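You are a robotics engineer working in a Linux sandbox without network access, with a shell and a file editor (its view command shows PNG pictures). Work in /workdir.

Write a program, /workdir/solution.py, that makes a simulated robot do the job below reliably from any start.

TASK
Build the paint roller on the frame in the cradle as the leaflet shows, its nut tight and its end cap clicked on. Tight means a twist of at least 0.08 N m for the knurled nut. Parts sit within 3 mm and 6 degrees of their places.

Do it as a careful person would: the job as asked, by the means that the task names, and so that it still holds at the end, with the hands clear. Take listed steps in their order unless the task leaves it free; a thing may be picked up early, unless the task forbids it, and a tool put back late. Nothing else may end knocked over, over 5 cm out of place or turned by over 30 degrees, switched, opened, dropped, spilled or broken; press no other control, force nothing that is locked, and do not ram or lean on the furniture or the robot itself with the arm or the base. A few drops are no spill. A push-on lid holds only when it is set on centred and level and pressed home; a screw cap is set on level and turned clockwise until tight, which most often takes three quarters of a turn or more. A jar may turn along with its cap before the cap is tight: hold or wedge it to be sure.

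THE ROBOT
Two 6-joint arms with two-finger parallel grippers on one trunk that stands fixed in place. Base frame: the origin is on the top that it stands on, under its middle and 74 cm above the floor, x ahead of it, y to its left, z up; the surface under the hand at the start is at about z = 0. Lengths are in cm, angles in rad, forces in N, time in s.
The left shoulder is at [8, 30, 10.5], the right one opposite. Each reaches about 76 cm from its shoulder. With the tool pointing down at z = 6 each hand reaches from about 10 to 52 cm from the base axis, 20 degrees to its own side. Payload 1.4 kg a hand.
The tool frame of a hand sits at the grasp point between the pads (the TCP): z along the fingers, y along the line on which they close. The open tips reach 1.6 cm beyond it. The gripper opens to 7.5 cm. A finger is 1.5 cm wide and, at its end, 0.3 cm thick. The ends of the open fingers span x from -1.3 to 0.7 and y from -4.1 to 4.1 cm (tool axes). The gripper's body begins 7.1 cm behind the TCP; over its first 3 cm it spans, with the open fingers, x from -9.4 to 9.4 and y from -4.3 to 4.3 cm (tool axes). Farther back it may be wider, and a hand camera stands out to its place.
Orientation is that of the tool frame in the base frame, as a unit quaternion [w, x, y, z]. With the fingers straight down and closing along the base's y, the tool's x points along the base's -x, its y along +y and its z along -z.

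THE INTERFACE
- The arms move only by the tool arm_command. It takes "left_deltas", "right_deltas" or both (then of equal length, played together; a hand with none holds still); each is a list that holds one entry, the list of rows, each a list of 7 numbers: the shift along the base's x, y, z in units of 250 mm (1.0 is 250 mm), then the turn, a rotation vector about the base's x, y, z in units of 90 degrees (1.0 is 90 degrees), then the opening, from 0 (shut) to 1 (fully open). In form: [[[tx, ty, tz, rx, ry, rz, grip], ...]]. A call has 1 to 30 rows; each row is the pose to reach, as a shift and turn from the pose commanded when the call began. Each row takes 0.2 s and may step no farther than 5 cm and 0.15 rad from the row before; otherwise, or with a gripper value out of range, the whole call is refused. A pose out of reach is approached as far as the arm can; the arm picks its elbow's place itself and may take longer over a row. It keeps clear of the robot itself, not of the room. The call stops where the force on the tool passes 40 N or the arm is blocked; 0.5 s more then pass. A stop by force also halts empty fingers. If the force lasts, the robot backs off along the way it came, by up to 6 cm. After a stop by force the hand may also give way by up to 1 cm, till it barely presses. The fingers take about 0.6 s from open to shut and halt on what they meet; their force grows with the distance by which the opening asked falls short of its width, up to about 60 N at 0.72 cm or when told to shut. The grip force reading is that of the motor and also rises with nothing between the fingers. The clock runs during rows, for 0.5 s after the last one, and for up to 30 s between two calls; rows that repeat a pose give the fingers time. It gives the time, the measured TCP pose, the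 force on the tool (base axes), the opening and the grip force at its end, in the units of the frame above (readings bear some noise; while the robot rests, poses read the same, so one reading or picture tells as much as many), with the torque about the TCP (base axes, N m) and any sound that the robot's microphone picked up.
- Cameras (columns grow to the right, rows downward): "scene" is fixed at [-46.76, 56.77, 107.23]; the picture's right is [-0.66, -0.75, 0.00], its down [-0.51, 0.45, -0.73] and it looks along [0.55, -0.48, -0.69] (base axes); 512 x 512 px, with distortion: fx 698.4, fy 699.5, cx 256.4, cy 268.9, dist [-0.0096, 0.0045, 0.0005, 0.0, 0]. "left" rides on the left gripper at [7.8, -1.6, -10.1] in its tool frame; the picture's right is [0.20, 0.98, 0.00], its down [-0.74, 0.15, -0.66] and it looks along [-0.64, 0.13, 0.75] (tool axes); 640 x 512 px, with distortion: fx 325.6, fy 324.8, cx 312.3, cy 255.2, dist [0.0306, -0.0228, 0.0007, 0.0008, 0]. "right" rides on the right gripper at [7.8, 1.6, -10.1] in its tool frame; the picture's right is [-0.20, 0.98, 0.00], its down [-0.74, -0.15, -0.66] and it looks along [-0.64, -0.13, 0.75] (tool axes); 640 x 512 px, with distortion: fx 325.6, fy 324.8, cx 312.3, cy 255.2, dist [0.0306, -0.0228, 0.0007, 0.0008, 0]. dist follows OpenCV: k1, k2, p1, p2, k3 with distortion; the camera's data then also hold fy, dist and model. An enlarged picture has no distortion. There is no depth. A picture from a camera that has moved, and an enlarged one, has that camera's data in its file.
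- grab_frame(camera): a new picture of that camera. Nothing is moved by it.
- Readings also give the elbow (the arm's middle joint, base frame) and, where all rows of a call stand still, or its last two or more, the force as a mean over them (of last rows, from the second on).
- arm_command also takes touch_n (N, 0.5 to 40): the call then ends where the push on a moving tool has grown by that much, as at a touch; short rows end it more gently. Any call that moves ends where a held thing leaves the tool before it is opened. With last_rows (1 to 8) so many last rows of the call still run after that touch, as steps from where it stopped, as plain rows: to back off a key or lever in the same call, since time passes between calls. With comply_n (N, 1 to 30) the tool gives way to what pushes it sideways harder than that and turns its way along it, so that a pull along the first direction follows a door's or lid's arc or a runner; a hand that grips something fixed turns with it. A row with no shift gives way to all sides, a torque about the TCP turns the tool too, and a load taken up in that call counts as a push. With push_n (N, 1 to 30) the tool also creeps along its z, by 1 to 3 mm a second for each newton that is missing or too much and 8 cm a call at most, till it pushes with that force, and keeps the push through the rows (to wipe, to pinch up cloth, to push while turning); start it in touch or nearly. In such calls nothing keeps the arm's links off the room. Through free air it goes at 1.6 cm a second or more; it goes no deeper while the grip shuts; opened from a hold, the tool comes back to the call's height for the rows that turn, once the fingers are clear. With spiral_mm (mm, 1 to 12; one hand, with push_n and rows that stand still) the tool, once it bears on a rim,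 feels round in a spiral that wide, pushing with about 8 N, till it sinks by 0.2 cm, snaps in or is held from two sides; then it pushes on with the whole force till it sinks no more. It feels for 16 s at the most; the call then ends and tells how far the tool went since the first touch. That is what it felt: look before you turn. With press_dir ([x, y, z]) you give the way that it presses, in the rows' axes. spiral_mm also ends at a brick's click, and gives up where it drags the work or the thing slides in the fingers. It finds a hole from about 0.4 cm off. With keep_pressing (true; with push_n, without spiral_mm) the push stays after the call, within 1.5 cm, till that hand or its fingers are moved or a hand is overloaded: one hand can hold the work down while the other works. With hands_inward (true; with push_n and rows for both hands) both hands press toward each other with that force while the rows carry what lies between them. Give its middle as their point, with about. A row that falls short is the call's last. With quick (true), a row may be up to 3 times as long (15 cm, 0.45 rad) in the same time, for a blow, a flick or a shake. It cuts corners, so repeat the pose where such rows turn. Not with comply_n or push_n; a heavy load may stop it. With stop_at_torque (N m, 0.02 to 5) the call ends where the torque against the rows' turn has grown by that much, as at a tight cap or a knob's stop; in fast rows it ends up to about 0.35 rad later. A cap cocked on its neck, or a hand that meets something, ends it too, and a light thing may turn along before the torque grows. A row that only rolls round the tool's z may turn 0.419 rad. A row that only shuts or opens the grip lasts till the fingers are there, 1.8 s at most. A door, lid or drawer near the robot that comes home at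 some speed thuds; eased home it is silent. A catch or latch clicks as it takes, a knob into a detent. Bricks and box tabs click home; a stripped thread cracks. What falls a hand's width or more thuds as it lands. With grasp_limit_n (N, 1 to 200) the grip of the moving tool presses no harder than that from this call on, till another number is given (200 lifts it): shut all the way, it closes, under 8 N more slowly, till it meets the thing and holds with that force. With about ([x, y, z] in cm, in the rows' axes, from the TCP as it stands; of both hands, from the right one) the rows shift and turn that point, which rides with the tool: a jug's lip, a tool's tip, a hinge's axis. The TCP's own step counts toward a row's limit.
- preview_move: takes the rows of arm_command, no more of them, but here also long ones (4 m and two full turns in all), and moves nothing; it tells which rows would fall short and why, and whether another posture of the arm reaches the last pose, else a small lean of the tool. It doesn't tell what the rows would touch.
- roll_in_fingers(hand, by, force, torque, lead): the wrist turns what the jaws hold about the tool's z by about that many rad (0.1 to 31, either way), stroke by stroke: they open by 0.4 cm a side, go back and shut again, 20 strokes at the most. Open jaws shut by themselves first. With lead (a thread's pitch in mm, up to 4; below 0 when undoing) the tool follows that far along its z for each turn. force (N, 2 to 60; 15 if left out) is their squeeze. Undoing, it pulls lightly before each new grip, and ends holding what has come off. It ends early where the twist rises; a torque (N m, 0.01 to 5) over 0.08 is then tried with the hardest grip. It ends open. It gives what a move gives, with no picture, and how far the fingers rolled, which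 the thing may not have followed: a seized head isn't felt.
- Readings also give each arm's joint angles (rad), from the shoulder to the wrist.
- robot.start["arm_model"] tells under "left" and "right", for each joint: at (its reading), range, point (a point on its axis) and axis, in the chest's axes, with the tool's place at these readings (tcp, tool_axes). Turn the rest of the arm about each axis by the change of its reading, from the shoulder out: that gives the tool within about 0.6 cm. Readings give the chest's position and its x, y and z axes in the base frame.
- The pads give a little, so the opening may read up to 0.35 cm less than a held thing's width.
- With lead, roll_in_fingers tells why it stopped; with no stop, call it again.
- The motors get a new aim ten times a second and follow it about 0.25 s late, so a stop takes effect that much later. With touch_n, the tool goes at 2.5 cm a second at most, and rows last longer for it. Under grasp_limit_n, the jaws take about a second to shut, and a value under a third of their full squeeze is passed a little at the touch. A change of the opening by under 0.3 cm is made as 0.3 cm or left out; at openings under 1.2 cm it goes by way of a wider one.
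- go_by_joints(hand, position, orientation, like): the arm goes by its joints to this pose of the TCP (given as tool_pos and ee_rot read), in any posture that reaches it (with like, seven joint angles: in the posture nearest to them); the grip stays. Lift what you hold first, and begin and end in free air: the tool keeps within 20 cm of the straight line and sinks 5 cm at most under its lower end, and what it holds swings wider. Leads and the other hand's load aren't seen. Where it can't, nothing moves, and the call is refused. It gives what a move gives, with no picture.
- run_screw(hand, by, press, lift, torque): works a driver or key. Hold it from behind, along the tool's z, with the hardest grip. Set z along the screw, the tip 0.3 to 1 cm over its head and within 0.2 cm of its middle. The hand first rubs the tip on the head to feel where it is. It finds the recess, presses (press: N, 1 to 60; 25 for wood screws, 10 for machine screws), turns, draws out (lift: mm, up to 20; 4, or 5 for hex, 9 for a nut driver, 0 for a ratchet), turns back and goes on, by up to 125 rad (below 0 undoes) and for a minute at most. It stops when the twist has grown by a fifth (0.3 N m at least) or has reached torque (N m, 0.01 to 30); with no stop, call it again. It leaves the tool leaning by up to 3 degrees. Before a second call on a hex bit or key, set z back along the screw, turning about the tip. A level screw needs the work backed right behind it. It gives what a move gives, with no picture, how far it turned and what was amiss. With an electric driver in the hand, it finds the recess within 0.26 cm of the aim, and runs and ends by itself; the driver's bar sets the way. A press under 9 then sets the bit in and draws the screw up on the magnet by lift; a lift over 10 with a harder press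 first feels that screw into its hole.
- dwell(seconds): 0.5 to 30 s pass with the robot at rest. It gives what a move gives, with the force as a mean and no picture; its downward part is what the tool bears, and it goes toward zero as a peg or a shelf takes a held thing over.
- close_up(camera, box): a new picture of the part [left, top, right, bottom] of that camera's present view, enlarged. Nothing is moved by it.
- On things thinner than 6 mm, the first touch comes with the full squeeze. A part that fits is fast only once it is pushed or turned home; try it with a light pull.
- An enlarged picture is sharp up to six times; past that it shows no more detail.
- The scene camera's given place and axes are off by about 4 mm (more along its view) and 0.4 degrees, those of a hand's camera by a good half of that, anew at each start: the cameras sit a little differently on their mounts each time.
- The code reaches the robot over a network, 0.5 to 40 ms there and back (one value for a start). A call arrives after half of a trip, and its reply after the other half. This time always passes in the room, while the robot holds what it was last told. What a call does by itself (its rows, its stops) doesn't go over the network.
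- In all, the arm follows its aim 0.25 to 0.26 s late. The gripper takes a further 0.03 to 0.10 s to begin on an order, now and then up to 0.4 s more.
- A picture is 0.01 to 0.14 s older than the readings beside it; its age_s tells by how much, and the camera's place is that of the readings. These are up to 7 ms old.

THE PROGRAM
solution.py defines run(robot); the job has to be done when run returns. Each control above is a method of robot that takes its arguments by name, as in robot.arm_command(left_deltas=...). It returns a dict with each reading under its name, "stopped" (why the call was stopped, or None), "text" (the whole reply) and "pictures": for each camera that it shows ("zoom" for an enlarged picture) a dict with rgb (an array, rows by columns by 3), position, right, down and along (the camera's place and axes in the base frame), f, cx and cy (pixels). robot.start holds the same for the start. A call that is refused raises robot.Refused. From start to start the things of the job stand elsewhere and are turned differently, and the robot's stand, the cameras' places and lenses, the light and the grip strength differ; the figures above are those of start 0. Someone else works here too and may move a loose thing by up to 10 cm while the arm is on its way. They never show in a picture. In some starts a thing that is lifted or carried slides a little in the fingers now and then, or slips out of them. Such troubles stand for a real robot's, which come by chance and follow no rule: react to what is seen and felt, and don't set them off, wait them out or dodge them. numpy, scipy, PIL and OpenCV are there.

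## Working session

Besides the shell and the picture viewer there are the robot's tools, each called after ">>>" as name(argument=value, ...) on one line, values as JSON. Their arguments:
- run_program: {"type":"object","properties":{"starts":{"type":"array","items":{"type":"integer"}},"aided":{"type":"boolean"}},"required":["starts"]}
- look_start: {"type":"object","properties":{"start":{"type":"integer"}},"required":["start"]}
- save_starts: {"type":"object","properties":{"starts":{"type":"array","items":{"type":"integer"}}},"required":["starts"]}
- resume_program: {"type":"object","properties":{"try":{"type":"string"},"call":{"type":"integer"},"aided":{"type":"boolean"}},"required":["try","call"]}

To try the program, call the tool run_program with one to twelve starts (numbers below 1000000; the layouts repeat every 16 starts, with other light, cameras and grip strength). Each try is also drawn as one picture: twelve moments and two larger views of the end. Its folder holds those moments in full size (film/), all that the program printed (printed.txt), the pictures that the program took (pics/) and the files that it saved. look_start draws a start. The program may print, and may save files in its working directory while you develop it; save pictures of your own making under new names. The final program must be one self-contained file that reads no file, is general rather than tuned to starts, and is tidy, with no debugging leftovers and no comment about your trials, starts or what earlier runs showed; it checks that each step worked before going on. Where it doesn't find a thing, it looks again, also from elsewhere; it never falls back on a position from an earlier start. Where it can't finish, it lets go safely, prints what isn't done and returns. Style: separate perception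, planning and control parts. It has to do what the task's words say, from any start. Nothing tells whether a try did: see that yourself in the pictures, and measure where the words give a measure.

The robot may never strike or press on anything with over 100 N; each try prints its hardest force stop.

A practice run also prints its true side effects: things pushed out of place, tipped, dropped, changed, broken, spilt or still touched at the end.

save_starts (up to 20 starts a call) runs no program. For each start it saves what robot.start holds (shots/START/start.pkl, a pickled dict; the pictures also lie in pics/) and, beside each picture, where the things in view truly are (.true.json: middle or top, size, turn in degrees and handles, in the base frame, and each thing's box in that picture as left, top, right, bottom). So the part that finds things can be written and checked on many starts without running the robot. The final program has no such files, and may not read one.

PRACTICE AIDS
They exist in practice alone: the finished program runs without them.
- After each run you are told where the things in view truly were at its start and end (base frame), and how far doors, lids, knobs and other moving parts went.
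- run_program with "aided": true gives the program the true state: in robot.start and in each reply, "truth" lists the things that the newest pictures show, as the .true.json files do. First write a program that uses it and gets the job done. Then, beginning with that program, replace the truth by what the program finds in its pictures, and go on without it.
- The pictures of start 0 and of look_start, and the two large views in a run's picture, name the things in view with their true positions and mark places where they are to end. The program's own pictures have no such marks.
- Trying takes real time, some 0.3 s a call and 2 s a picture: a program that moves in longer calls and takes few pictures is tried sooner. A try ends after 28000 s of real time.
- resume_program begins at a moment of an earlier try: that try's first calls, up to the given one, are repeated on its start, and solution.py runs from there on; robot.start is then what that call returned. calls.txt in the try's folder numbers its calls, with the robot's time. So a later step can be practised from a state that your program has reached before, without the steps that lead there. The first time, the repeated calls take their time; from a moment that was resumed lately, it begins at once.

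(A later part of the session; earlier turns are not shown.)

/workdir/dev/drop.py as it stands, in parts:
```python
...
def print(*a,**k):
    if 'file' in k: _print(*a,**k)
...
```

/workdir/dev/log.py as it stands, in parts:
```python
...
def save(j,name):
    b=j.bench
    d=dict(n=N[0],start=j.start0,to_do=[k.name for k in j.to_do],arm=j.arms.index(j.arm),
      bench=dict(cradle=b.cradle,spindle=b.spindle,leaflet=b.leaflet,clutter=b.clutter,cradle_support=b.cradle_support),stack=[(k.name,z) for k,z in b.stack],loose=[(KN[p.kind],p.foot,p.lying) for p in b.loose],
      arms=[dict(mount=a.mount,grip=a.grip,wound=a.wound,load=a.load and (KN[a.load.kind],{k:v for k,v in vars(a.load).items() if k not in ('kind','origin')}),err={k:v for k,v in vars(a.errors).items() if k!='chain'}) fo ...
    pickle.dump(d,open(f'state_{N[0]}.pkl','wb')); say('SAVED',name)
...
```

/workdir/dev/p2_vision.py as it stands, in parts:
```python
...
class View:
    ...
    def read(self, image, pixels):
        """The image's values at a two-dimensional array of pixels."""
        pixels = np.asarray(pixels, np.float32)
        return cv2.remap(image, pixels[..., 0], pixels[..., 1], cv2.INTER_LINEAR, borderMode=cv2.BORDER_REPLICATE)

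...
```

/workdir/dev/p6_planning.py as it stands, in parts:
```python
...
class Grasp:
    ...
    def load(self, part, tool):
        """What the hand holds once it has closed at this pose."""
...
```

>>> run_program(starts=[48,49,50,51,52,53])

```text
start 48: the program ran to its end; ended at 967 s after 535 calls; force stops 0; side effects: none; picture: runs/038_start48/film.png
truly, at the start (base frame, cm): spindle collar middle [19.7, 16.4, 0.5], turned 11.0 degrees; spindle collar middle [36.9, 7.0, 0.5], turned 168.0 degrees; flanged roller hub middle [41.7, -11.3, 0.9], turned -9.0 degrees; roller cage middle [9.2, 3.6, 2.4], turned -167.0 degrees; plain roller hub middle [9.5, -8.4, 0.7], turned 111.0 degrees; roller sleeve middle [26.9, 20.6, 5.1], turned -8.0 degrees; knurled nut middle [20.1, 9.8, 0.6], turned -65.0 degrees; roller end cap middle [24.4, -11.2, 0.6], turned -60.0 degrees; folded teal t-shirt middle [33.7, 42.5, 3.1], turned -89.0 degrees; folded teal t-shirt middle [34.0, 42.9, 1.0], turned -91.0 degrees; roller frame middle [36.2, 1.0, 9.3], turned 0.0 degrees; leaflet middle [64.0, 3.4, 13.3], turned -87.0 degrees
truly, at the end (base frame, cm): flanged roller hub middle [24.8, 1.0, 5.7], turned 37.0 degrees; roller sleeve middle [24.8, 0.9, 10.3], turned -40.0 degrees; knurled nut middle [24.8, 0.9, 14.5], turned -129.0 degrees; roller end cap middle [24.8, 0.9, 16.1], turned -16.0 degrees; folded teal t-shirt middle [33.7, 42.5, 3.1], turned -89.0 degrees; folded teal t-shirt middle [34.0, 42.9, 1.0], turned -91.0 degrees; roller frame middle [36.1, 1.0, 9.3], turned 0.0 degrees
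The paint roller is built.

start 49: the program ran to its end; ended at 978 s after 614 calls; force stops 0; side effects: none; picture: runs/038_start49/film.png
truly, at the start (base frame, cm): spindle collar middle [8.2, -4.4, 0.5], turned -146.0 degrees; spindle collar middle [39.2, 12.6, 0.5], turned -161.0 degrees; flanged roller hub middle [29.8, 25.8, 0.9], turned -176.0 degrees; roller cage middle [24.9, 9.2, 2.4], turned -161.0 degrees; plain roller hub middle [31.9, 10.6, 0.7], turned 46.0 degrees; roller sleeve middle [16.4, 23.2, 5.1], turned 66.0 degrees; knurled nut middle [35.9, -13.7, 0.6], turned -34.0 degrees; roller end cap middle [10.4, 5.0, 0.6], turned 34.0 degrees; folded teal t-shirt middle [33.7, 42.5, 3.1], turned -89.0 degrees; folded teal t-shirt middle [34.0, 42.9, 1.0], turned -91.0 degrees; roller frame middle [36.2, 1.0, 9.3], turned 0.0 degrees; leaflet middle [65.1, -1.1, 13.3], turned -92.0 degrees
truly, at the end (base frame, cm): roller sleeve middle [25.0, 1.2, 10.3], turned 12.0 degrees; knurled nut middle [24.9, 1.2, 14.5], turned -8.0 degrees; roller end cap middle [24.9, 1.2, 16.1], turned 57.0 degrees; folded teal t-shirt middle [33.7, 42.5, 3.1], turned -89.0 degrees; folded teal t-shirt middle [34.0, 42.9, 1.0], turned -91.0 degrees; roller frame middle [36.2, 1.0, 9.3], turned 0.0 degrees
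The paint roller is built.

start 50: the program ran to its end; ended at 987 s after 597 calls; force stops 0; side effects: none; picture: runs/038_start50/film.png
truly, at the start (base frame, cm): spindle collar middle [19.5, -6.2, 0.5], turned -13.0 degrees; spindle collar middle [15.6, 21.5, 0.5], turned -89.0 degrees; flanged roller hub middle [37.1, -12.5, 0.9], turned -171.0 degrees; roller cage middle [31.8, 10.2, 2.4], turned -46.0 degrees; plain roller hub middle [28.6, -7.3, 0.7], turned 63.0 degrees; roller sleeve middle [12.0, -5.7, 5.1], turned -65.0 degrees; knurled nut middle [9.8, -16.7, 0.6], turned 90.0 degrees; roller end cap middle [40.1, -25.9, 0.6], turned 158.0 degrees; folded teal t-shirt middle [28.7, 42.5, 3.1], turned -89.0 degrees; folded teal t-shirt middle [29.0, 42.9, 1.0], turned -91.0 degrees; leaflet middle [57.2, 5.7, 13.3], turned -99.0 degrees; roller frame middle [31.2, 1.0, 9.3], turned 0.0 degrees
truly, at the end (base frame, cm): spindle collar middle [20.0, 1.1, 13.3], turned -14.0 degrees; flanged roller hub middle [20.1, 1.0, 5.7], turned -128.0 degrees; roller cage middle [20.0, 1.1, 9.0], turned -102.0 degrees; plain roller hub middle [20.0, 1.1, 12.1], turned 43.0 degrees; roller sleeve middle [20.1, 1.1, 10.3], turned -45.0 degrees; knurled nut middle [20.0, 1.2, 14.5], turned 118.0 degrees; roller end cap middle [20.0, 1.2, 16.1], turned -128.0 degrees; folded teal t-shirt middle [28.7, 42.5, 3.1], turned -89.0 degrees; folded teal t-shirt middle [29.0, 42.9, 1.0], turned -91.0 degrees; roller frame middle [31.2, 1.0, 9.3], turned 0.0 degrees
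The paint roller is built.

start 51: the program ran to its end; ended at 975 s after 592 calls; force stops 0; side effects: none; picture: runs/038_start51/film.png
truly, at the start (base frame, cm): spindle collar middle [17.2, -17.7, 0.5], turned -145.0 degrees; spindle collar middle [35.8, -27.3, 0.5], turned 156.0 degrees; flanged roller hub middle [34.6, 12.5, 0.9], turned 170.0 degrees; roller cage middle [26.7, 10.8, 2.4], turned 108.0 degrees; plain roller hub middle [13.4, -7.9, 0.7], turned 57.0 degrees; roller sleeve middle [14.6, 11.2, 5.1], turned -55.0 degrees; knurled nut middle [43.1, -6.7, 0.6], turned -145.0 degrees; roller end cap middle [33.0, -17.1, 0.6], turned -171.0 degrees; folded teal t-shirt middle [33.7, 42.5, 3.1], turned -89.0 degrees; folded teal t-shirt middle [34.0, 42.9, 1.0], turned -91.0 degrees; roller frame middle [36.2, 1.0, 9.3], turned 0.0 degrees; leaflet middle [61.8, -4.5, 13.3], turned -85.0 degrees
truly, at the end (base frame, cm): flanged roller hub middle [24.9, 1.0, 5.7], turned 120.0 degrees; roller sleeve middle [24.9, 1.0, 10.3], turned -53.0 degrees; knurled nut middle [24.8, 0.8, 14.5], turned -81.0 degrees; roller end cap middle [24.8, 0.8, 16.1], turned -139.0 degrees; folded teal t-shirt middle [33.7, 42.5, 3.1], turned -89.0 degrees; folded teal t-shirt middle [34.0, 42.9, 1.0], turned -91.0 degrees; roller frame middle [36.1, 0.9, 9.3], turned 0.0 degrees
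The paint roller is built.

start 52: the program ran to its end; ended at 875 s after 484 calls; force stops 0; side effects: none; picture: runs/038_start52/film.png
truly, at the start (base frame, cm): spindle collar middle [23.9, 19.8, 0.5], turned -67.0 degrees; spindle collar middle [31.4, -29.5, 0.5], turned 174.0 degrees; flanged roller hub middle [21.5, 8.5, 0.9], turned -33.0 degrees; roller cage middle [44.7, 14.8, 2.4], turned 128.0 degrees; plain roller hub middle [14.6, 2.0, 0.7], turned 83.0 degrees; roller sleeve middle [30.3, 10.9, 5.1], turned 38.0 degrees; knurled nut middle [24.9, -15.8, 0.6], turned 168.0 degrees; roller end cap middle [19.5, -28.0, 0.6], turned -55.0 degrees; folded teal t-shirt middle [33.7, 42.5, 3.1], turned -89.0 degrees; folded teal t-shirt middle [34.0, 42.9, 1.0], turned -91.0 degrees; roller frame middle [36.2, 1.0, 9.3], turned 0.0 degrees; leaflet middle [63.6, -11.7, 13.3], turned -95.0 degrees
truly, at the end (base frame, cm): flanged roller hub middle [25.0, 1.0, 5.7], turned 41.0 degrees; roller sleeve middle [25.0, 1.0, 10.3], turned 20.0 degrees; knurled nut middle [25.0, 1.0, 14.5], turned -169.0 degrees; roller end cap middle [25.0, 1.0, 16.1], turned 27.0 degrees; folded teal t-shirt middle [33.7, 42.5, 3.1], turned -89.0 degrees; folded teal t-shirt middle [34.0, 42.9, 1.0], turned -91.0 degrees; roller frame middle [36.2, 1.0, 9.3], turned 0.0 degrees
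The paint roller is built.

start 53: the program ran to its end; ended at 953 s after 532 calls; force stops 0; side effects: none; picture: runs/038_start53/film.png
truly, at the start (base frame, cm): spindle collar middle [35.6, 21.5, 0.5], turned 178.0 degrees; spindle collar middle [25.4, -14.9, 0.5], turned 24.0 degrees; flanged roller hub middle [14.3, 5.1, 0.9], turned 94.0 degrees; roller cage middle [38.0, -8.1, 2.4], turned -126.0 degrees; plain roller hub middle [41.8, 8.6, 0.7], turned 79.0 degrees; roller sleeve middle [23.4, 25.0, 5.1], turned -125.0 degrees; knurled nut middle [23.1, 15.0, 0.6], turned -136.0 degrees; roller end cap middle [41.1, -23.6, 0.6], turned -142.0 degrees; folded teal t-shirt middle [33.7, 42.5, 3.1], turned -89.0 degrees; folded teal t-shirt middle [34.0, 42.9, 1.0], turned -91.0 degrees; roller frame middle [36.2, 1.0, 9.3], turned 0.0 degrees; leaflet middle [64.3, 2.0, 13.3], turned -95.0 degrees
truly, at the end (base frame, cm): flanged roller hub middle [24.9, 1.1, 5.7], turned 108.0 degrees; roller sleeve middle [24.9, 1.2, 10.3], turned -179.0 degrees; knurled nut middle [24.8, 1.3, 14.5], turned 163.0 degrees; roller end cap middle [24.8, 1.3, 16.1], turned -62.0 degrees; folded teal t-shirt middle [33.7, 42.5, 3.1], turned -89.0 degrees; folded teal t-shirt middle [34.0, 42.9, 1.0], turned -91.0 degrees; roller frame middle [36.1, 1.0, 9.3], turned -1.0 degrees
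The paint roller is built.
```

View /workdir/runs/038_start48/film.png

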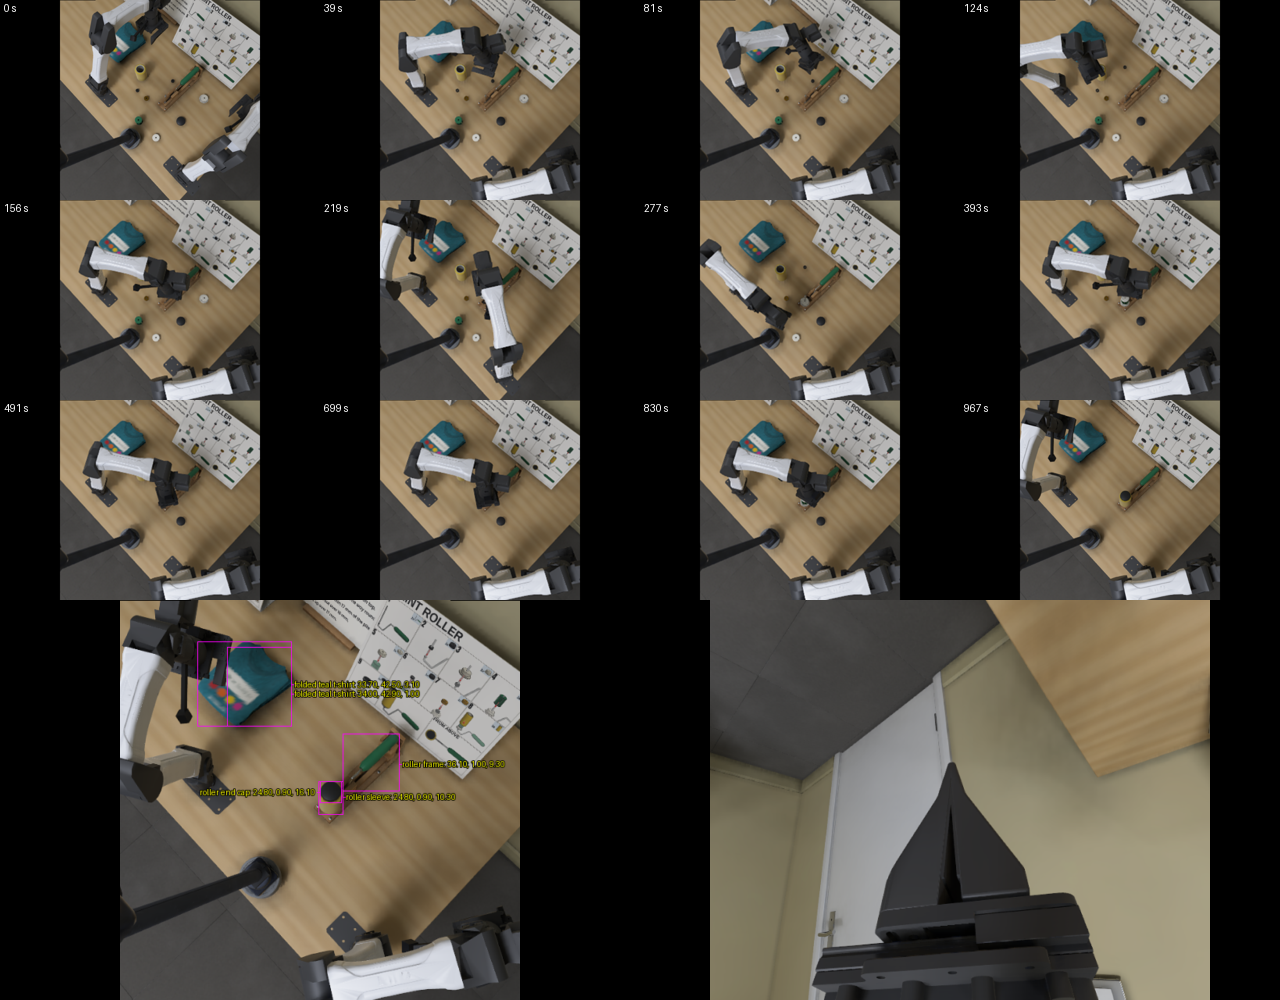

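```bash
cd /workdir && ls runs/038_start48 runs/038_start48/film; head -5 runs/038_start48/calls.txt; grep -n -i "snap\|click\|thud\|crack" runs/038_start*/calls.txt | cut -c1-200 | head -30
```

```text
runs/038_start48:
calls.txt
film
film.png
pics
printed.txt
solution.py

runs/038_start48/film:
00_0s.png
01_39s.png
02_81s.png
03_124s.png
04_156s.png
05_219s.png
06_277s.png
07_393s.png
08_491s.png
09_699s.png
10_830s.png
11_967s.png
1 0.1 s close_up
2 1.6 s grab_frame
3 1.8 s grab_frame
4 2.2 s preview_move
5 4.9 s arm_command
```

```bash
cd /workdir && cat dev/log.py | head -80; ls runs/037_start39
```

```text
import pickle,time as _time,traceback
np.set_printoptions(precision=2,suppress=True,linewidth=200)
NAMES={'spindle collar':COLLAR,'flanged roller hub':FLANGED_HUB,'roller cage':CAGE,'plain roller hub':PLAIN_HUB,'knurled nut':NUT,'roller sleeve':SLEEVE,'roller end cap':CAP}
KINDS={k.name:k for k in NAMES.values()}; KINDS.update({'up hub':UPTURNED_HUB,'up cap':UPTURNED_CAP}); KN={k:n for n,k in KINDS.items()}
OUT=open('out.txt','w'); N=[0]; CALLS=open('calls.pkl','wb'); PICS=open('views.pkl','wb'); JOB=[None]; TRUTH={}; TAG=['']; LAST=[None]
def say(*a): print(N[0],*[('%.2f'%x if isinstance(x,float) else x) for x in a],file=OUT,flush=True)
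def wrap(cls,name,before=None,after=None):
    f=getattr(cls,name)
    def g(self,*a,**k):
        if before: before(self,*a,**k)
        try: r=f(self,*a,**k)
        except Setback as e: say('!!',name,e); raise
        except Exception: say('!!!',traceback.format_exc()); raise
        if after: after(self,r,*a,**k)
        return r
    setattr(cls,name,g)
def _call(self,r,name,**k):
    N[0]+=1; pickle.dump((name,k,{a:b for a,b in r.items() if a!='pictures'}),CALLS); CALLS.flush()
    if r.get('heard'): say('  HEARD',r['heard'])
    if r.get('stopped'): say('  STOP',r['stopped'][:90])
    if name=='arm_command' and ('reach' in r['text'] or 'short' in r['text']): say('  SHORT',[l[:150] for l in r['text'].split('\n') if 'reach' in l or 'short' in l])
    if name=='preview_move' and 'short' in r['text']: say('  PREVIEW',r['text'][:120])
    if r.get('truth') and r.get('pictures'): LAST[0]=r['truth']
wrap(Link,'call',after=_call)
def tr(*kinds): return [(t['centre'],t.get('tilt')) for t in LAST[0] or [] if NAMES.get(t['name']) in [k.upright for k in kinds]]
_fit=fit
SH={id(k.shape):n for n,k in KINDS.items()}; SH[id(CRADLE)]='cradle'; SH[id(SPINDLE)]='spindle'
def fit(view,shape,expected,spread,covers=(),patches=()):
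    P,s=_fit(view,shape,expected,spread,covers,patches); name=SH.get(id(shape),'hand'); d=untwist(inverse(expected)@P)
    if name=='cradle' and JOB[0] and JOB[0].bench.leaflet is not None:
        d=untwist(inverse(JOB[0].arm.tool)@expected@inverse(P)@JOB[0].arm.tool)
    say('   fit',name,s,d[:3],d[3:]/DEG)
    first=getattr(view,'n',None) is None; view.n=getattr(view,'n',N[0])
    pickle.dump(dict(n=view.n,tag=name,side='scene' if not view.covers else 'hand',rgb=cv2.imencode('.jpg',view.rgb.astype(np.uint8),[1,95])[1] if first else None,camera=view.camera,focal=view.focal,centre=view.centre,dist=view.distortion,P=P,expected=expected,spread=spread,support=s,
        own=[(JOB[0].arm.opening,p) for _,p in view.covers[:1]] if JOB[0] else [],covers=[(SH.get(id(c),'frame'),p) for c,p in covers]),PICS); PICS.flush()
    return P,s
def save(j,name):
    b=j.bench
    d=dict(n=N[0],start=j.start0,to_do=[k.name for k in j.to_do],arm=j.arms.index(j.arm),
      bench=dict(cradle=b.cradle,spindle=b.spindle,leaflet=b.leaflet,clutter=b.clutter,cradle_support=b.cradle_support),stack=[(k.name,z) for k,z in b.stack],loose=[(KN[p.kind],p.foot,p.lying) for p in b.loose],
      arms=[dict(mount=a.mount,grip=a.grip,wound=a.wound,load=a.load and (KN[a.load.kind],{k:v for k,v in vars(a.load).items() if k not in ('kind','origin')}),err={k:v for k,v in vars(a.errors).items() if k!='chain'}) for a in j.arms])
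    pickle.dump(d,open(f'state_{N[0]}.pkl','wb')); say('SAVED',name)
def load(robot,path):
    d=pickle.load(open(path,'rb')); j=Job(type('R',(),dict(start=d['start']))); j.link.robot=robot; j.link.reading.update(robot.start); N[0]=d['n']
    b=j.bench; b.clutter=table_grid(1.5,(22,46),(31,54)); vars(b).update(d['bench']); b.stack=[(KINDS[k],z) for k,z in d['stack']]; b.loose=[Part(KINDS[k],*p) for k,*p in d['loose']]
    j.to_do=[KINDS[k] for k in d['to_do']]; j.arm=j.arms[d['arm']]
    for a,e in zip(j.arms,d['arms']):
        vars(a.errors).update(e.pop('err')); l=e.pop('load'); vars(a).update(e)
        if l: a.load=Load(KINDS[l[0]],l[1]['placed'],l[1].get('by_ends',False))
    return j
def _init(j,r,robot): JOB[0]=j; j.start0={k:v for k,v in robot.start.items() if k!='truth'}; LAST[0]=robot.start.get('truth')
wrap(Job,'__init__',after=_init)
def _loose(b): return ' '.join('%s(%.1f,%.1f%s)'%(KN[p.kind][:3],*p.foot[:2],'' if p.lying is None else ' L%.0f'%(p.lying/DEG)) for p in b.loose)
wrap(Job,'survey',after=lambda j,r:say('SURVEY',j.bench.cradle[:2,3],j.bench.cradle_support,j.bench.leaflet[:2,3],_loose(j.bench)))
wrap(Bench,'find_parts',after=lambda b,r,*a:r and say('  missing',[k.name for k in r],_loose(b)))
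wrap(Job,'mount',before=lambda j,k:(say('=====',k.name,'cpu %.0f'%_time.process_time()),save(j,k.name)))
wrap(Job,'tighten',before=lambda j:(say('===== tighten'),save(j,'tighten')),after=lambda j,r:say('TIGHT'))
wrap(Job,'click_on',before=lambda j:(say('===== click'),save(j,'click')),after=lambda j,r:say('CLICKED',tr(CAP,SLEEVE)))
wrap(Job,'fetch',before=lambda j,g:say('fetch',KN[g.part.kind],g.part.foot[:2],g.part.lying,tr(g.part.kind),g.arm.side,'aside %.0f tilt %.0f'%((g.heading-g.arm.chain.bearing(g.part.foot))/DEG,g.tilt/DEG),'ENDS'*g.by_ends),after=lambda j,r,g:say('fetched',j.arm.side,j.arm.opening,j.arm.load.placed[:3,3],j.arm.load.placed[:3,2]))
def _go(j,r,T,*a): say(' go',j.arm.side,j.arm.tool[:3,3],'miss',j.arm.miss(T),'margin',j.arm.chain.margin(j.arm.angles)/DEG)
wrap(Job,'go',after=_go)
for _n in ('locate','identify'): wrap(Observer,_n,after=lambda o,r,arm,p:say('  foot',r and KN[r.kind],r and r.foot,r and r.lying,'F',arm.push))
wrap(Observer,'offered',after=lambda o,r,arm,k,e,d:say('  offered',r is not None and (inverse(arm.tool)@r)[:3,3],'F',arm._reading('ft_force'),tr(k))); wrap(Job,'turn_over',before=lambda j:save(j,'turn'))
wrap(Observer,'check_spindle',after=lambda o,r,*a:say('  spindle',carry(inverse(o.bench.cradle)@o.bench.spindle,[0,0,16.4])))
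wrap(Job,'position_of_load',after=lambda j,r:say('  rel',j.arm.load.kind.name,r,'F',j.arm._reading('ft_force'),tr(j.arm.load.kind)))
wrap(Job,'thread',before=lambda j:save(j,'thread'),after=lambda j,r:say('THREADED'))
wrap(Observer,'height_on_spindle',after=lambda o,r,arm,k,e:say('ON',k.name,r if r is None else r-e,tr(k)))
wrap(Job,'take_nut',after=lambda j,r,*a,**k:say(' nut',j.arm.opening,j.arm.push,[(t['centre'],t['yaw']) for t in LAST[0] or [] if 'nut' in t['name']]))
wrap(Arm,'release',before=lambda a,k:say(' release F',a._reading('ft_force'),'M',a.torque))
wrap(Arm,'press',after=lambda a,r,*x:say(' pressed',a.tool[:3,3],a._reading('ft_force')))
wrap(Job,'build'); wrap(Job,'clear_hands'); wrap(Job,'set_down',before=lambda j:say('SETDOWN'))
wrap(Job,'recover'); wrap(Job,'choose_grasp'); wrap(Job,'find')
_run=run
def run(robot):
    try: _run(robot)
    except Exception: say(traceback.format_exc()); print(traceback.format_exc()[-300:])
    say('END cpu %.0f'%_time.process_time())
calls.pkl
calls.txt
film
film.png
out.txt
pics
printed.txt
solution.py
state_103.pkl
state_134.pkl
state_181.pkl
state_203.pkl
state_222.pkl
state_247.pkl
state_265.pkl
state_300.pkl
state_316.pkl
state_348.pkl
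state_367.pkl
state_388.pkl
state_40.pkl
state_500.pkl
state_522.pkl
state_543.pkl
state_559.pkl
state_58.pkl
state_580.pkl
state_86.pkl
views.pkl
```

>>> run_program(starts=[54,55,56,57,58,59])

```text
start 54: the program ran to its end; ended at 978 s after 576 calls; force stops 0; side effects: none; picture: runs/039_start54/film.png
truly, at the start (base frame, cm): spindle collar middle [45.5, 18.4, 0.5], turned 112.0 degrees; spindle collar middle [35.2, -8.8, 0.5], turned -16.0 degrees; flanged roller hub middle [32.1, 15.5, 0.9], turned -28.0 degrees; roller cage middle [25.6, 26.0, 2.4], turned 91.0 degrees; plain roller hub middle [28.1, -20.6, 0.7], turned -114.0 degrees; roller sleeve middle [16.6, 23.8, 5.1], turned -37.0 degrees; knurled nut middle [41.8, -8.9, 0.6], turned -172.0 degrees; roller end cap middle [14.9, 5.2, 0.6], turned -66.0 degrees; folded teal t-shirt middle [33.7, 42.5, 3.1], turned -89.0 degrees; folded teal t-shirt middle [34.0, 42.9, 1.0], turned -91.0 degrees; roller frame middle [36.2, 1.0, 9.3], turned 0.0 degrees; leaflet middle [64.1, -4.1, 13.3], turned -85.0 degrees
truly, at the end (base frame, cm): roller sleeve middle [24.9, 0.9, 10.3], turned -101.0 degrees; knurled nut middle [24.8, 0.8, 14.5], turned -114.0 degrees; roller end cap middle [24.8, 0.8, 16.1], turned -23.0 degrees; folded teal t-shirt middle [33.7, 42.5, 3.1], turned -89.0 degrees; folded teal t-shirt middle [34.0, 42.9, 1.0], turned -91.0 degrees; roller frame middle [36.0, 0.9, 9.3], turned 0.0 degrees
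The paint roller is built.

start 55: the program ran to its end; ended at 903 s after 499 calls; force stops 0; side effects: none; picture: runs/039_start55/film.png
truly, at the start (base frame, cm): spindle collar middle [38.5, -17.6, 0.5], turned -133.0 degrees; spindle collar middle [40.1, 10.5, 0.5], turned -13.0 degrees; flanged roller hub middle [13.8, 5.9, 0.9], turned -9.0 degrees; roller cage middle [19.9, -11.2, 2.4], turned -117.0 degrees; plain roller hub middle [39.6, -10.9, 0.7], turned -58.0 degrees; roller sleeve middle [17.9, 15.9, 5.1], turned 11.0 degrees; knurled nut middle [28.2, -11.7, 0.6], turned -8.0 degrees; roller end cap middle [29.1, -22.4, 0.6], turned 113.0 degrees; folded teal t-shirt middle [33.7, 42.5, 3.1], turned -89.0 degrees; folded teal t-shirt middle [34.0, 42.9, 1.0], turned -91.0 degrees; roller frame middle [36.2, 1.0, 9.3], turned 0.0 degrees; leaflet middle [63.4, 2.4, 13.3], turned -96.0 degrees
truly, at the end (base frame, cm): roller sleeve middle [24.8, 1.2, 10.3], turned -12.0 degrees; knurled nut middle [24.9, 1.3, 14.5], turned 12.0 degrees; roller end cap middle [24.9, 1.3, 16.1], turned 151.0 degrees; folded teal t-shirt middle [33.7, 42.5, 3.1], turned -89.0 degrees; folded teal t-shirt middle [34.0, 42.9, 1.0], turned -91.0 degrees; roller frame middle [36.1, 1.0, 9.3], turned -1.0 degrees
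The paint roller is built.

start 56: the program ran to its end; ended at 1033 s after 635 calls; force stops 0; side effects: none; picture: runs/039_start56/film.png
truly, at the start (base frame, cm): spindle collar middle [27.4, -13.8, 0.5], turned 172.0 degrees; spindle collar middle [17.3, 2.8, 0.5], turned -174.0 degrees; flanged roller hub middle [28.7, 13.3, 0.9], turned -68.0 degrees; roller cage middle [20.4, -11.8, 2.4], turned -100.0 degrees; plain roller hub middle [45.6, 10.2, 0.7], turned -165.0 degrees; roller sleeve middle [41.5, 23.3, 5.1], turned -80.0 degrees; knurled nut middle [13.4, -12.0, 0.6], turned 11.0 degrees; roller end cap middle [29.2, -30.0, 0.6], turned 99.0 degrees; folded teal t-shirt middle [33.7, 42.5, 3.1], turned -89.0 degrees; folded teal t-shirt middle [34.0, 42.9, 1.0], turned -91.0 degrees; roller frame middle [36.2, 1.0, 9.3], turned 0.0 degrees; leaflet middle [62.0, -2.4, 13.3], turned -94.0 degrees
truly, at the end (base frame, cm): flanged roller hub middle [25.1, 1.1, 5.7], turned -104.0 degrees; roller sleeve middle [25.1, 1.2, 10.3], turned -131.0 degrees; knurled nut middle [25.0, 1.3, 14.5], turned 10.0 degrees; roller end cap middle [25.0, 1.3, 16.1], turned 134.0 degrees; folded teal t-shirt middle [33.7, 42.5, 3.1], turned -89.0 degrees; folded teal t-shirt middle [34.0, 42.9, 1.0], turned -91.0 degrees; roller frame middle [36.2, 1.0, 9.3], turned -1.0 degrees
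Trying to mount the end cap: it has slipped out.
The paint roller is built.

start 57: the program ran to its end; ended at 1012 s after 573 calls; force stops 0; side effects: none; picture: runs/039_start57/film.png
truly, at the start (base frame, cm): spindle collar middle [18.4, -1.5, 0.5], turned -121.0 degrees; spindle collar middle [39.4, -7.1, 0.5], turned 90.0 degrees; flanged roller hub middle [36.4, 18.2, 0.9], turned 93.0 degrees; roller cage middle [15.4, 9.5, 2.4], turned -89.0 degrees; plain roller hub middle [24.6, 15.1, 0.7], turned 35.0 degrees; roller sleeve middle [27.9, 25.7, 5.1], turned 65.0 degrees; knurled nut middle [36.7, -15.9, 0.6], turned 46.0 degrees; roller end cap middle [9.0, -5.5, 0.6], turned -175.0 degrees; folded teal t-shirt middle [33.7, 42.5, 3.1], turned -89.0 degrees; folded teal t-shirt middle [34.0, 42.9, 1.0], turned -91.0 degrees; roller frame middle [36.2, 1.0, 9.3], turned 0.0 degrees; leaflet middle [63.8, 1.1, 13.3], turned -89.0 degrees
truly, at the end (base frame, cm): roller sleeve middle [24.9, 1.0, 10.3], turned 23.0 degrees; roller end cap middle [24.8, 1.0, 16.1], turned 117.0 degrees; folded teal t-shirt middle [33.7, 42.5, 3.1], turned -89.0 degrees; folded teal t-shirt middle [34.0, 42.9, 1.0], turned -91.0 degrees; roller frame middle [36.1, 1.0, 9.3], turned 0.0 degrees
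Trying to mount the cage: it is not where it seemed to be.
The paint roller is built.

start 58: the program ran to its end; ended at 971 s after 570 calls; force stops 0; side effects: none; picture: runs/039_start58/film.png
truly, at the start (base frame, cm): spindle collar middle [47.6, 18.1, 0.5], turned -155.0 degrees; spindle collar middle [36.7, -10.8, 0.5], turned 10.0 degrees; flanged roller hub middle [32.8, 14.3, 0.9], turned -68.0 degrees; roller cage middle [20.8, 14.2, 2.4], turned 108.0 degrees; plain roller hub middle [25.2, -19.9, 0.7], turned 33.0 degrees; roller sleeve middle [11.6, 8.5, 5.1], turned 107.0 degrees; knurled nut middle [39.2, -6.2, 0.6], turned -10.0 degrees; roller end cap middle [13.1, -1.2, 0.6], turned -151.0 degrees; folded teal t-shirt middle [33.7, 42.5, 3.1], turned -89.0 degrees; folded teal t-shirt middle [34.0, 42.9, 1.0], turned -91.0 degrees; roller frame middle [36.2, 1.0, 9.3], turned 0.0 degrees; leaflet middle [61.7, -0.1, 13.3], turned -88.0 degrees
truly, at the end (base frame, cm): flanged roller hub middle [24.9, 1.1, 5.7], turned -92.0 degrees; roller sleeve middle [24.9, 1.1, 10.3], turned 125.0 degrees; knurled nut middle [24.8, 1.2, 14.5], turned 49.0 degrees; roller end cap middle [24.8, 1.2, 16.1], turned -176.0 degrees; folded teal t-shirt middle [33.7, 42.5, 3.1], turned -89.0 degrees; folded teal t-shirt middle [34.0, 42.9, 1.0], turned -91.0 degrees; roller frame middle [36.1, 1.0, 9.3], turned 0.0 degrees
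Trying to mount the cage: it is not where it seemed to be.
The paint roller is built.

start 59: the program ran to its end; ended at 992 s after 574 calls; force stops 0; side effects: none; picture: runs/039_start59/film.png
truly, at the start (base frame, cm): spindle collar middle [23.9, 17.2, 0.5], turned 154.0 degrees; spindle collar middle [36.9, -6.1, 0.5], turned -124.0 degrees; flanged roller hub middle [35.6, 17.4, 0.9], turned -84.0 degrees; roller cage middle [9.7, 0.8, 2.4], turned -134.0 degrees; plain roller hub middle [22.7, -15.8, 0.7], turned -95.0 degrees; roller sleeve middle [45.4, 16.1, 5.1], turned 138.0 degrees; knurled nut middle [30.7, -7.8, 0.6], turned -108.0 degrees; roller end cap middle [43.7, -18.3, 0.6], turned 104.0 degrees; folded teal t-shirt middle [33.7, 42.5, 3.1], turned -89.0 degrees; folded teal t-shirt middle [34.0, 42.9, 1.0], turned -91.0 degrees; roller frame middle [36.2, 1.0, 9.3], turned 0.0 degrees; leaflet middle [63.1, 5.3, 13.3], turned -86.0 degrees
truly, at the end (base frame, cm): flanged roller hub middle [24.9, 1.1, 5.7], turned -60.0 degrees; roller sleeve middle [24.9, 1.1, 10.3], turned 100.0 degrees; knurled nut middle [24.9, 1.2, 14.5], turned -53.0 degrees; roller end cap middle [24.9, 1.2, 16.1], turned 146.0 degrees; folded teal t-shirt middle [33.7, 42.5, 3.1], turned -89.0 degrees; folded teal t-shirt middle [34.0, 42.9, 1.0], turned -91.0 degrees; roller frame middle [36.2, 1.0, 9.3], turned 0.0 degrees
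Trying to mount the collar: it has slipped out.
The paint roller is built.
```

```bash
cd /workdir && cat > /tmp/nut.py <<'EOF'
import pickle,glob,sys,numpy as np
for d in sorted(glob.glob('runs/03[147]_start*')):
    try: f=open(d+'/calls.pkl','rb')
    except: continue
    C=[]
    while True:
        try: C.append(pickle.load(f))
        except Exception: break
    out=open(d+'/out.txt').read().split('\n')
    t=[int(l.split()[0]) for l in out if l.endswith('TIGHT')]
    if not t: print(d,'no tight'); continue
    n=t[0]
    side='left' if 'left_deltas' in C[n-1][1] else 'right'
    def yaw(i,step):
        while 0<=i<len(C):
            for x in C[i][2].get('truth') or []:
                if 'nut' in x['name'] and C[i][0] in('grab_frame','close_up'): return x['yaw'],x['centre'][2]
            i+=step
    M=[(round(c[2][side+'_moment'][2],2), 'S' if c[2].get('stopped') else '') for c in C[n-14:n] if c[0]=='arm_command']
    print(d[5:],' '.join('%s%s'%m for m in M),'| nut before',yaw(n-2,-1),'after',yaw(n,1))
EOF
python3 /tmp/nut.py
```

```text
031_start24 0.05 0.04 -0.01 0.0 -0.05 -0.11S 0.0 -0.04 0.01 0.14 0.18 0.45 0.02 | nut before (23.0, 14.5) after (9.0, 14.5)
031_start25 0.1 0.0 -0.02 -0.08 -0.03 -0.12S 0.0 -0.03 -0.04 0.15 0.18 0.28 0.02 | nut before (93.0, 14.5) after (78.0, 14.5)
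031_start26 -0.03 -0.04 -0.03S -0.02 -0.02 0.01 0.09 0.19 0.15 0.17 0.28 0.07 | nut before (77.0, 14.5) after (48.0, 14.5)
031_start27 0.01 -0.04 -0.02 0.02 -0.11S -0.05 -0.01 -0.05 0.13 0.19 0.34 0.06 | nut before (-37.0, 14.5) after (-55.0, 14.5)
031_start32 0.01 -0.11S -0.03 -0.01 -0.04 0.12 0.16 0.19 0.09 0.22 0.43 0.04 | nut before (-105.0, 14.5) after (-122.0, 14.5)
031_start35 -0.01 -0.09S -0.02 -0.04 -0.03 0.11 0.11 0.17 0.19 0.17 0.23 0.34 0.04 | nut before (-53.0, 14.5) after (-78.0, 14.5)
031_start37 0.03 -0.05 -0.04 -0.03 -0.11S -0.03 -0.02 -0.03 0.14 0.25 0.48 0.02 | nut before (-125.0, 14.5) after (-136.0, 14.5)
034_start28 0.04 0.04 0.03 0.01 0.01 -0.01 -0.15S -0.04 -0.02 -0.04 0.19 0.29 0.03 | nut before (89.0, 14.5) after (77.0, 14.5)
034_start29 0.01 0.08 0.0 -0.05 -0.02 -0.15S -0.05 -0.03 -0.04 0.15 0.18 0.42 0.03 | nut before (-159.0, 14.5) after (-173.0, 14.5)
runs/034_start30 no tight
034_start31 0.02 -0.04 -0.01 0.0 -0.07S -0.05 -0.03 -0.01 0.17 0.16 0.3 0.06 | nut before (-121.0, 14.5) after (-137.0, 14.5)
034_start33 -0.01 0.01 -0.01 -0.08S 0.0 0.02 0.0 0.05 0.12 0.11 0.19 0.3 0.03 | nut before (24.0, 14.5) after (-5.0, 14.5)
034_start34 0.03 0.03 -0.04 -0.04 0.0 -0.12S -0.03 -0.03 -0.01 0.16 0.22 0.37 0.03 | nut before (155.0, 14.5) after (139.0, 14.5)
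034_start36 0.05 0.04 0.01 -0.03 -0.06 -0.12S -0.04 -0.03 -0.02 0.14 0.22 0.3 0.04 | nut before (-152.0, 14.5) after (-170.0, 14.5)
runs/037_start38 no tight
037_start39 0.05 0.01 -0.05 -0.01 0.0 -0.12S -0.01 0.0 0.0 0.18 0.2 0.35 0.03 | nut before (29.0, 14.5) after (14.0, 14.5)
037_start40 0.03 -0.03 -0.01 -0.04 -0.11S -0.04 -0.03 -0.08 0.11 0.18 0.2 0.31 0.03 | nut before (29.0, 14.5) after (10.0, 14.5)
037_start41 -0.01 0.02S -0.02 -0.07 -0.08 0.16 0.18 0.2 0.19 0.11 0.23 0.35 0.04 | nut before (96.0, 14.5) after (78.0, 14.5)
037_start42 -0.01 -0.02 -0.12S 0.0 -0.04 -0.03 0.11 0.16 0.16 0.18 0.42 0.03 | nut before (-35.0, 14.5) after (-58.0, 14.5)
037_start43 0.02 -0.03 0.02 -0.06 -0.11S -0.03 -0.03 -0.04 0.08 0.17 0.19 0.37 0.03 | nut before (-31.0, 14.5) after (-53.0, 14.5)
037_start46 -0.02 -0.01 0.02 0.0 -0.06S -0.01 -0.04 0.01 0.16 0.17 0.18 0.34 0.03 | nut before (-101.0, 14.5) after (-119.0, 14.5)
```

```bash
cd /workdir && python3 - <<'EOF'
from PIL import Image, ImageDraw
import glob
ds=sorted(glob.glob('runs/03[89]_start*'))
W=Image.new('RGB',(4*380,3*380))
for i,d in enumerate(ds):
    f=sorted(glob.glob(d+'/film/*.png'))[-1]
    im=Image.open(f).convert('RGB'); s=im.size[0]/512
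    im=im.crop((int(60*s),int(60*s),int(440*s),int(440*s))).resize((380,380))
    ImageDraw.Draw(im).text((4,4),d[-7:],fill='yellow')
    W.paste(im,((i%4)*380,(i//4)*380))
W.save('/tmp/ends.png')
EOF
```

```text
(no output)
```

View /tmp/ends.png

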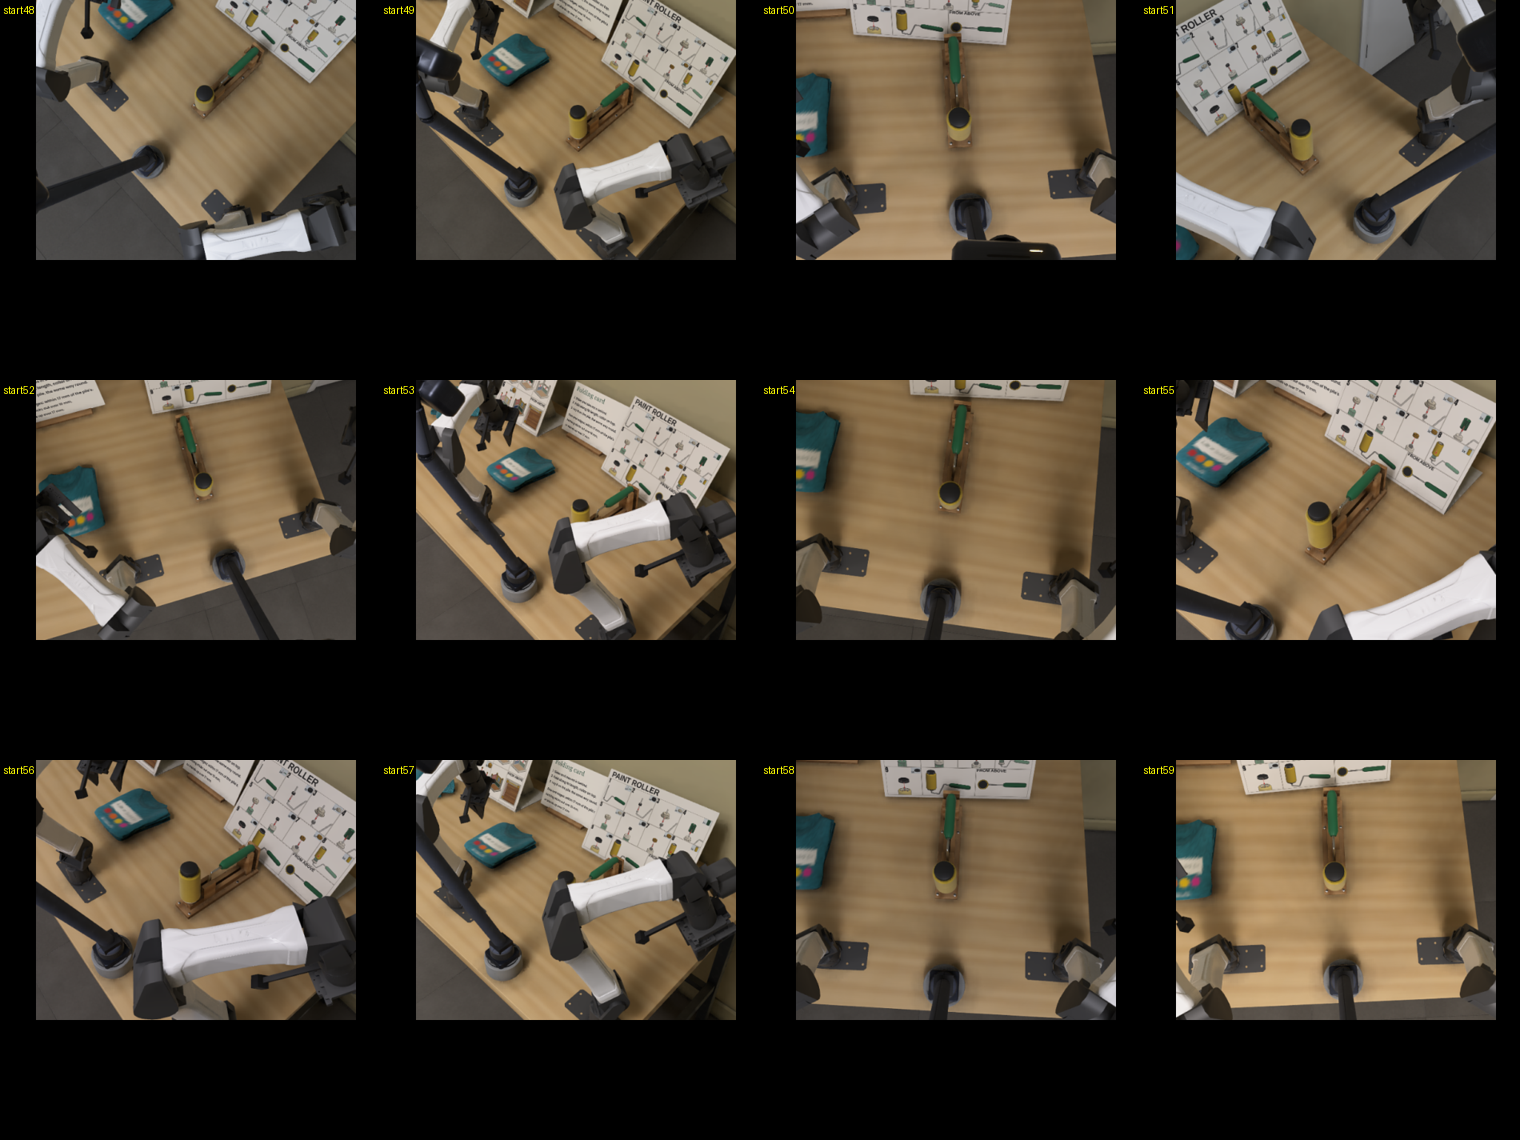

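```bash
cd /workdir; python3 - <<'EOF'
# count the calls between the steps in the unaided runs: the nut strokes should number about 16-17
import glob
for d in sorted(glob.glob('runs/03[89]_start*')):
    L=[l.split() for l in open(d+'/calls.txt')]
    print(d[-7:],len(L),open(d+'/printed.txt').read().replace('\n',' | '))
EOF
ls runs/039_start57/pics | tail -30 | tr '\n' ' '
```

```text
start48 535 The paint roller is built. | 
start49 614 The paint roller is built. | 
start50 597 The paint roller is built. | 
start51 592 The paint roller is built. | 
start52 484 The paint roller is built. | 
start53 532 The paint roller is built. | 
start54 576 The paint roller is built. | 
start55 499 The paint roller is built. | 
start56 635 Trying to mount the end cap: it has slipped out. | The paint roller is built. | 
start57 573 Trying to mount the cage: it is not where it seemed to be. | The paint roller is built. | 
start58 570 Trying to mount the cage: it is not where it seemed to be. | The paint roller is built. | 
start59 574 Trying to mount the collar: it has slipped out. | The paint roller is built. | 
584_left.json 584_left.png 585_zoom.json 585_zoom.png 587_zoom.json 587_zoom.png 589_zoom.json 589_zoom.png 592_zoom.json 592_zoom.png 595_left.json 595_left.png 596_zoom.json 596_zoom.png 597_zoom.json 597_zoom.png 599_left.json 599_left.png 601_left.json 601_left.png 602_zoom.json 602_zoom.png 608_left.json 608_left.png 609_zoom.json 609_zoom.png 614_left.json 614_left.png 617_left.json 617_left.png 
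```

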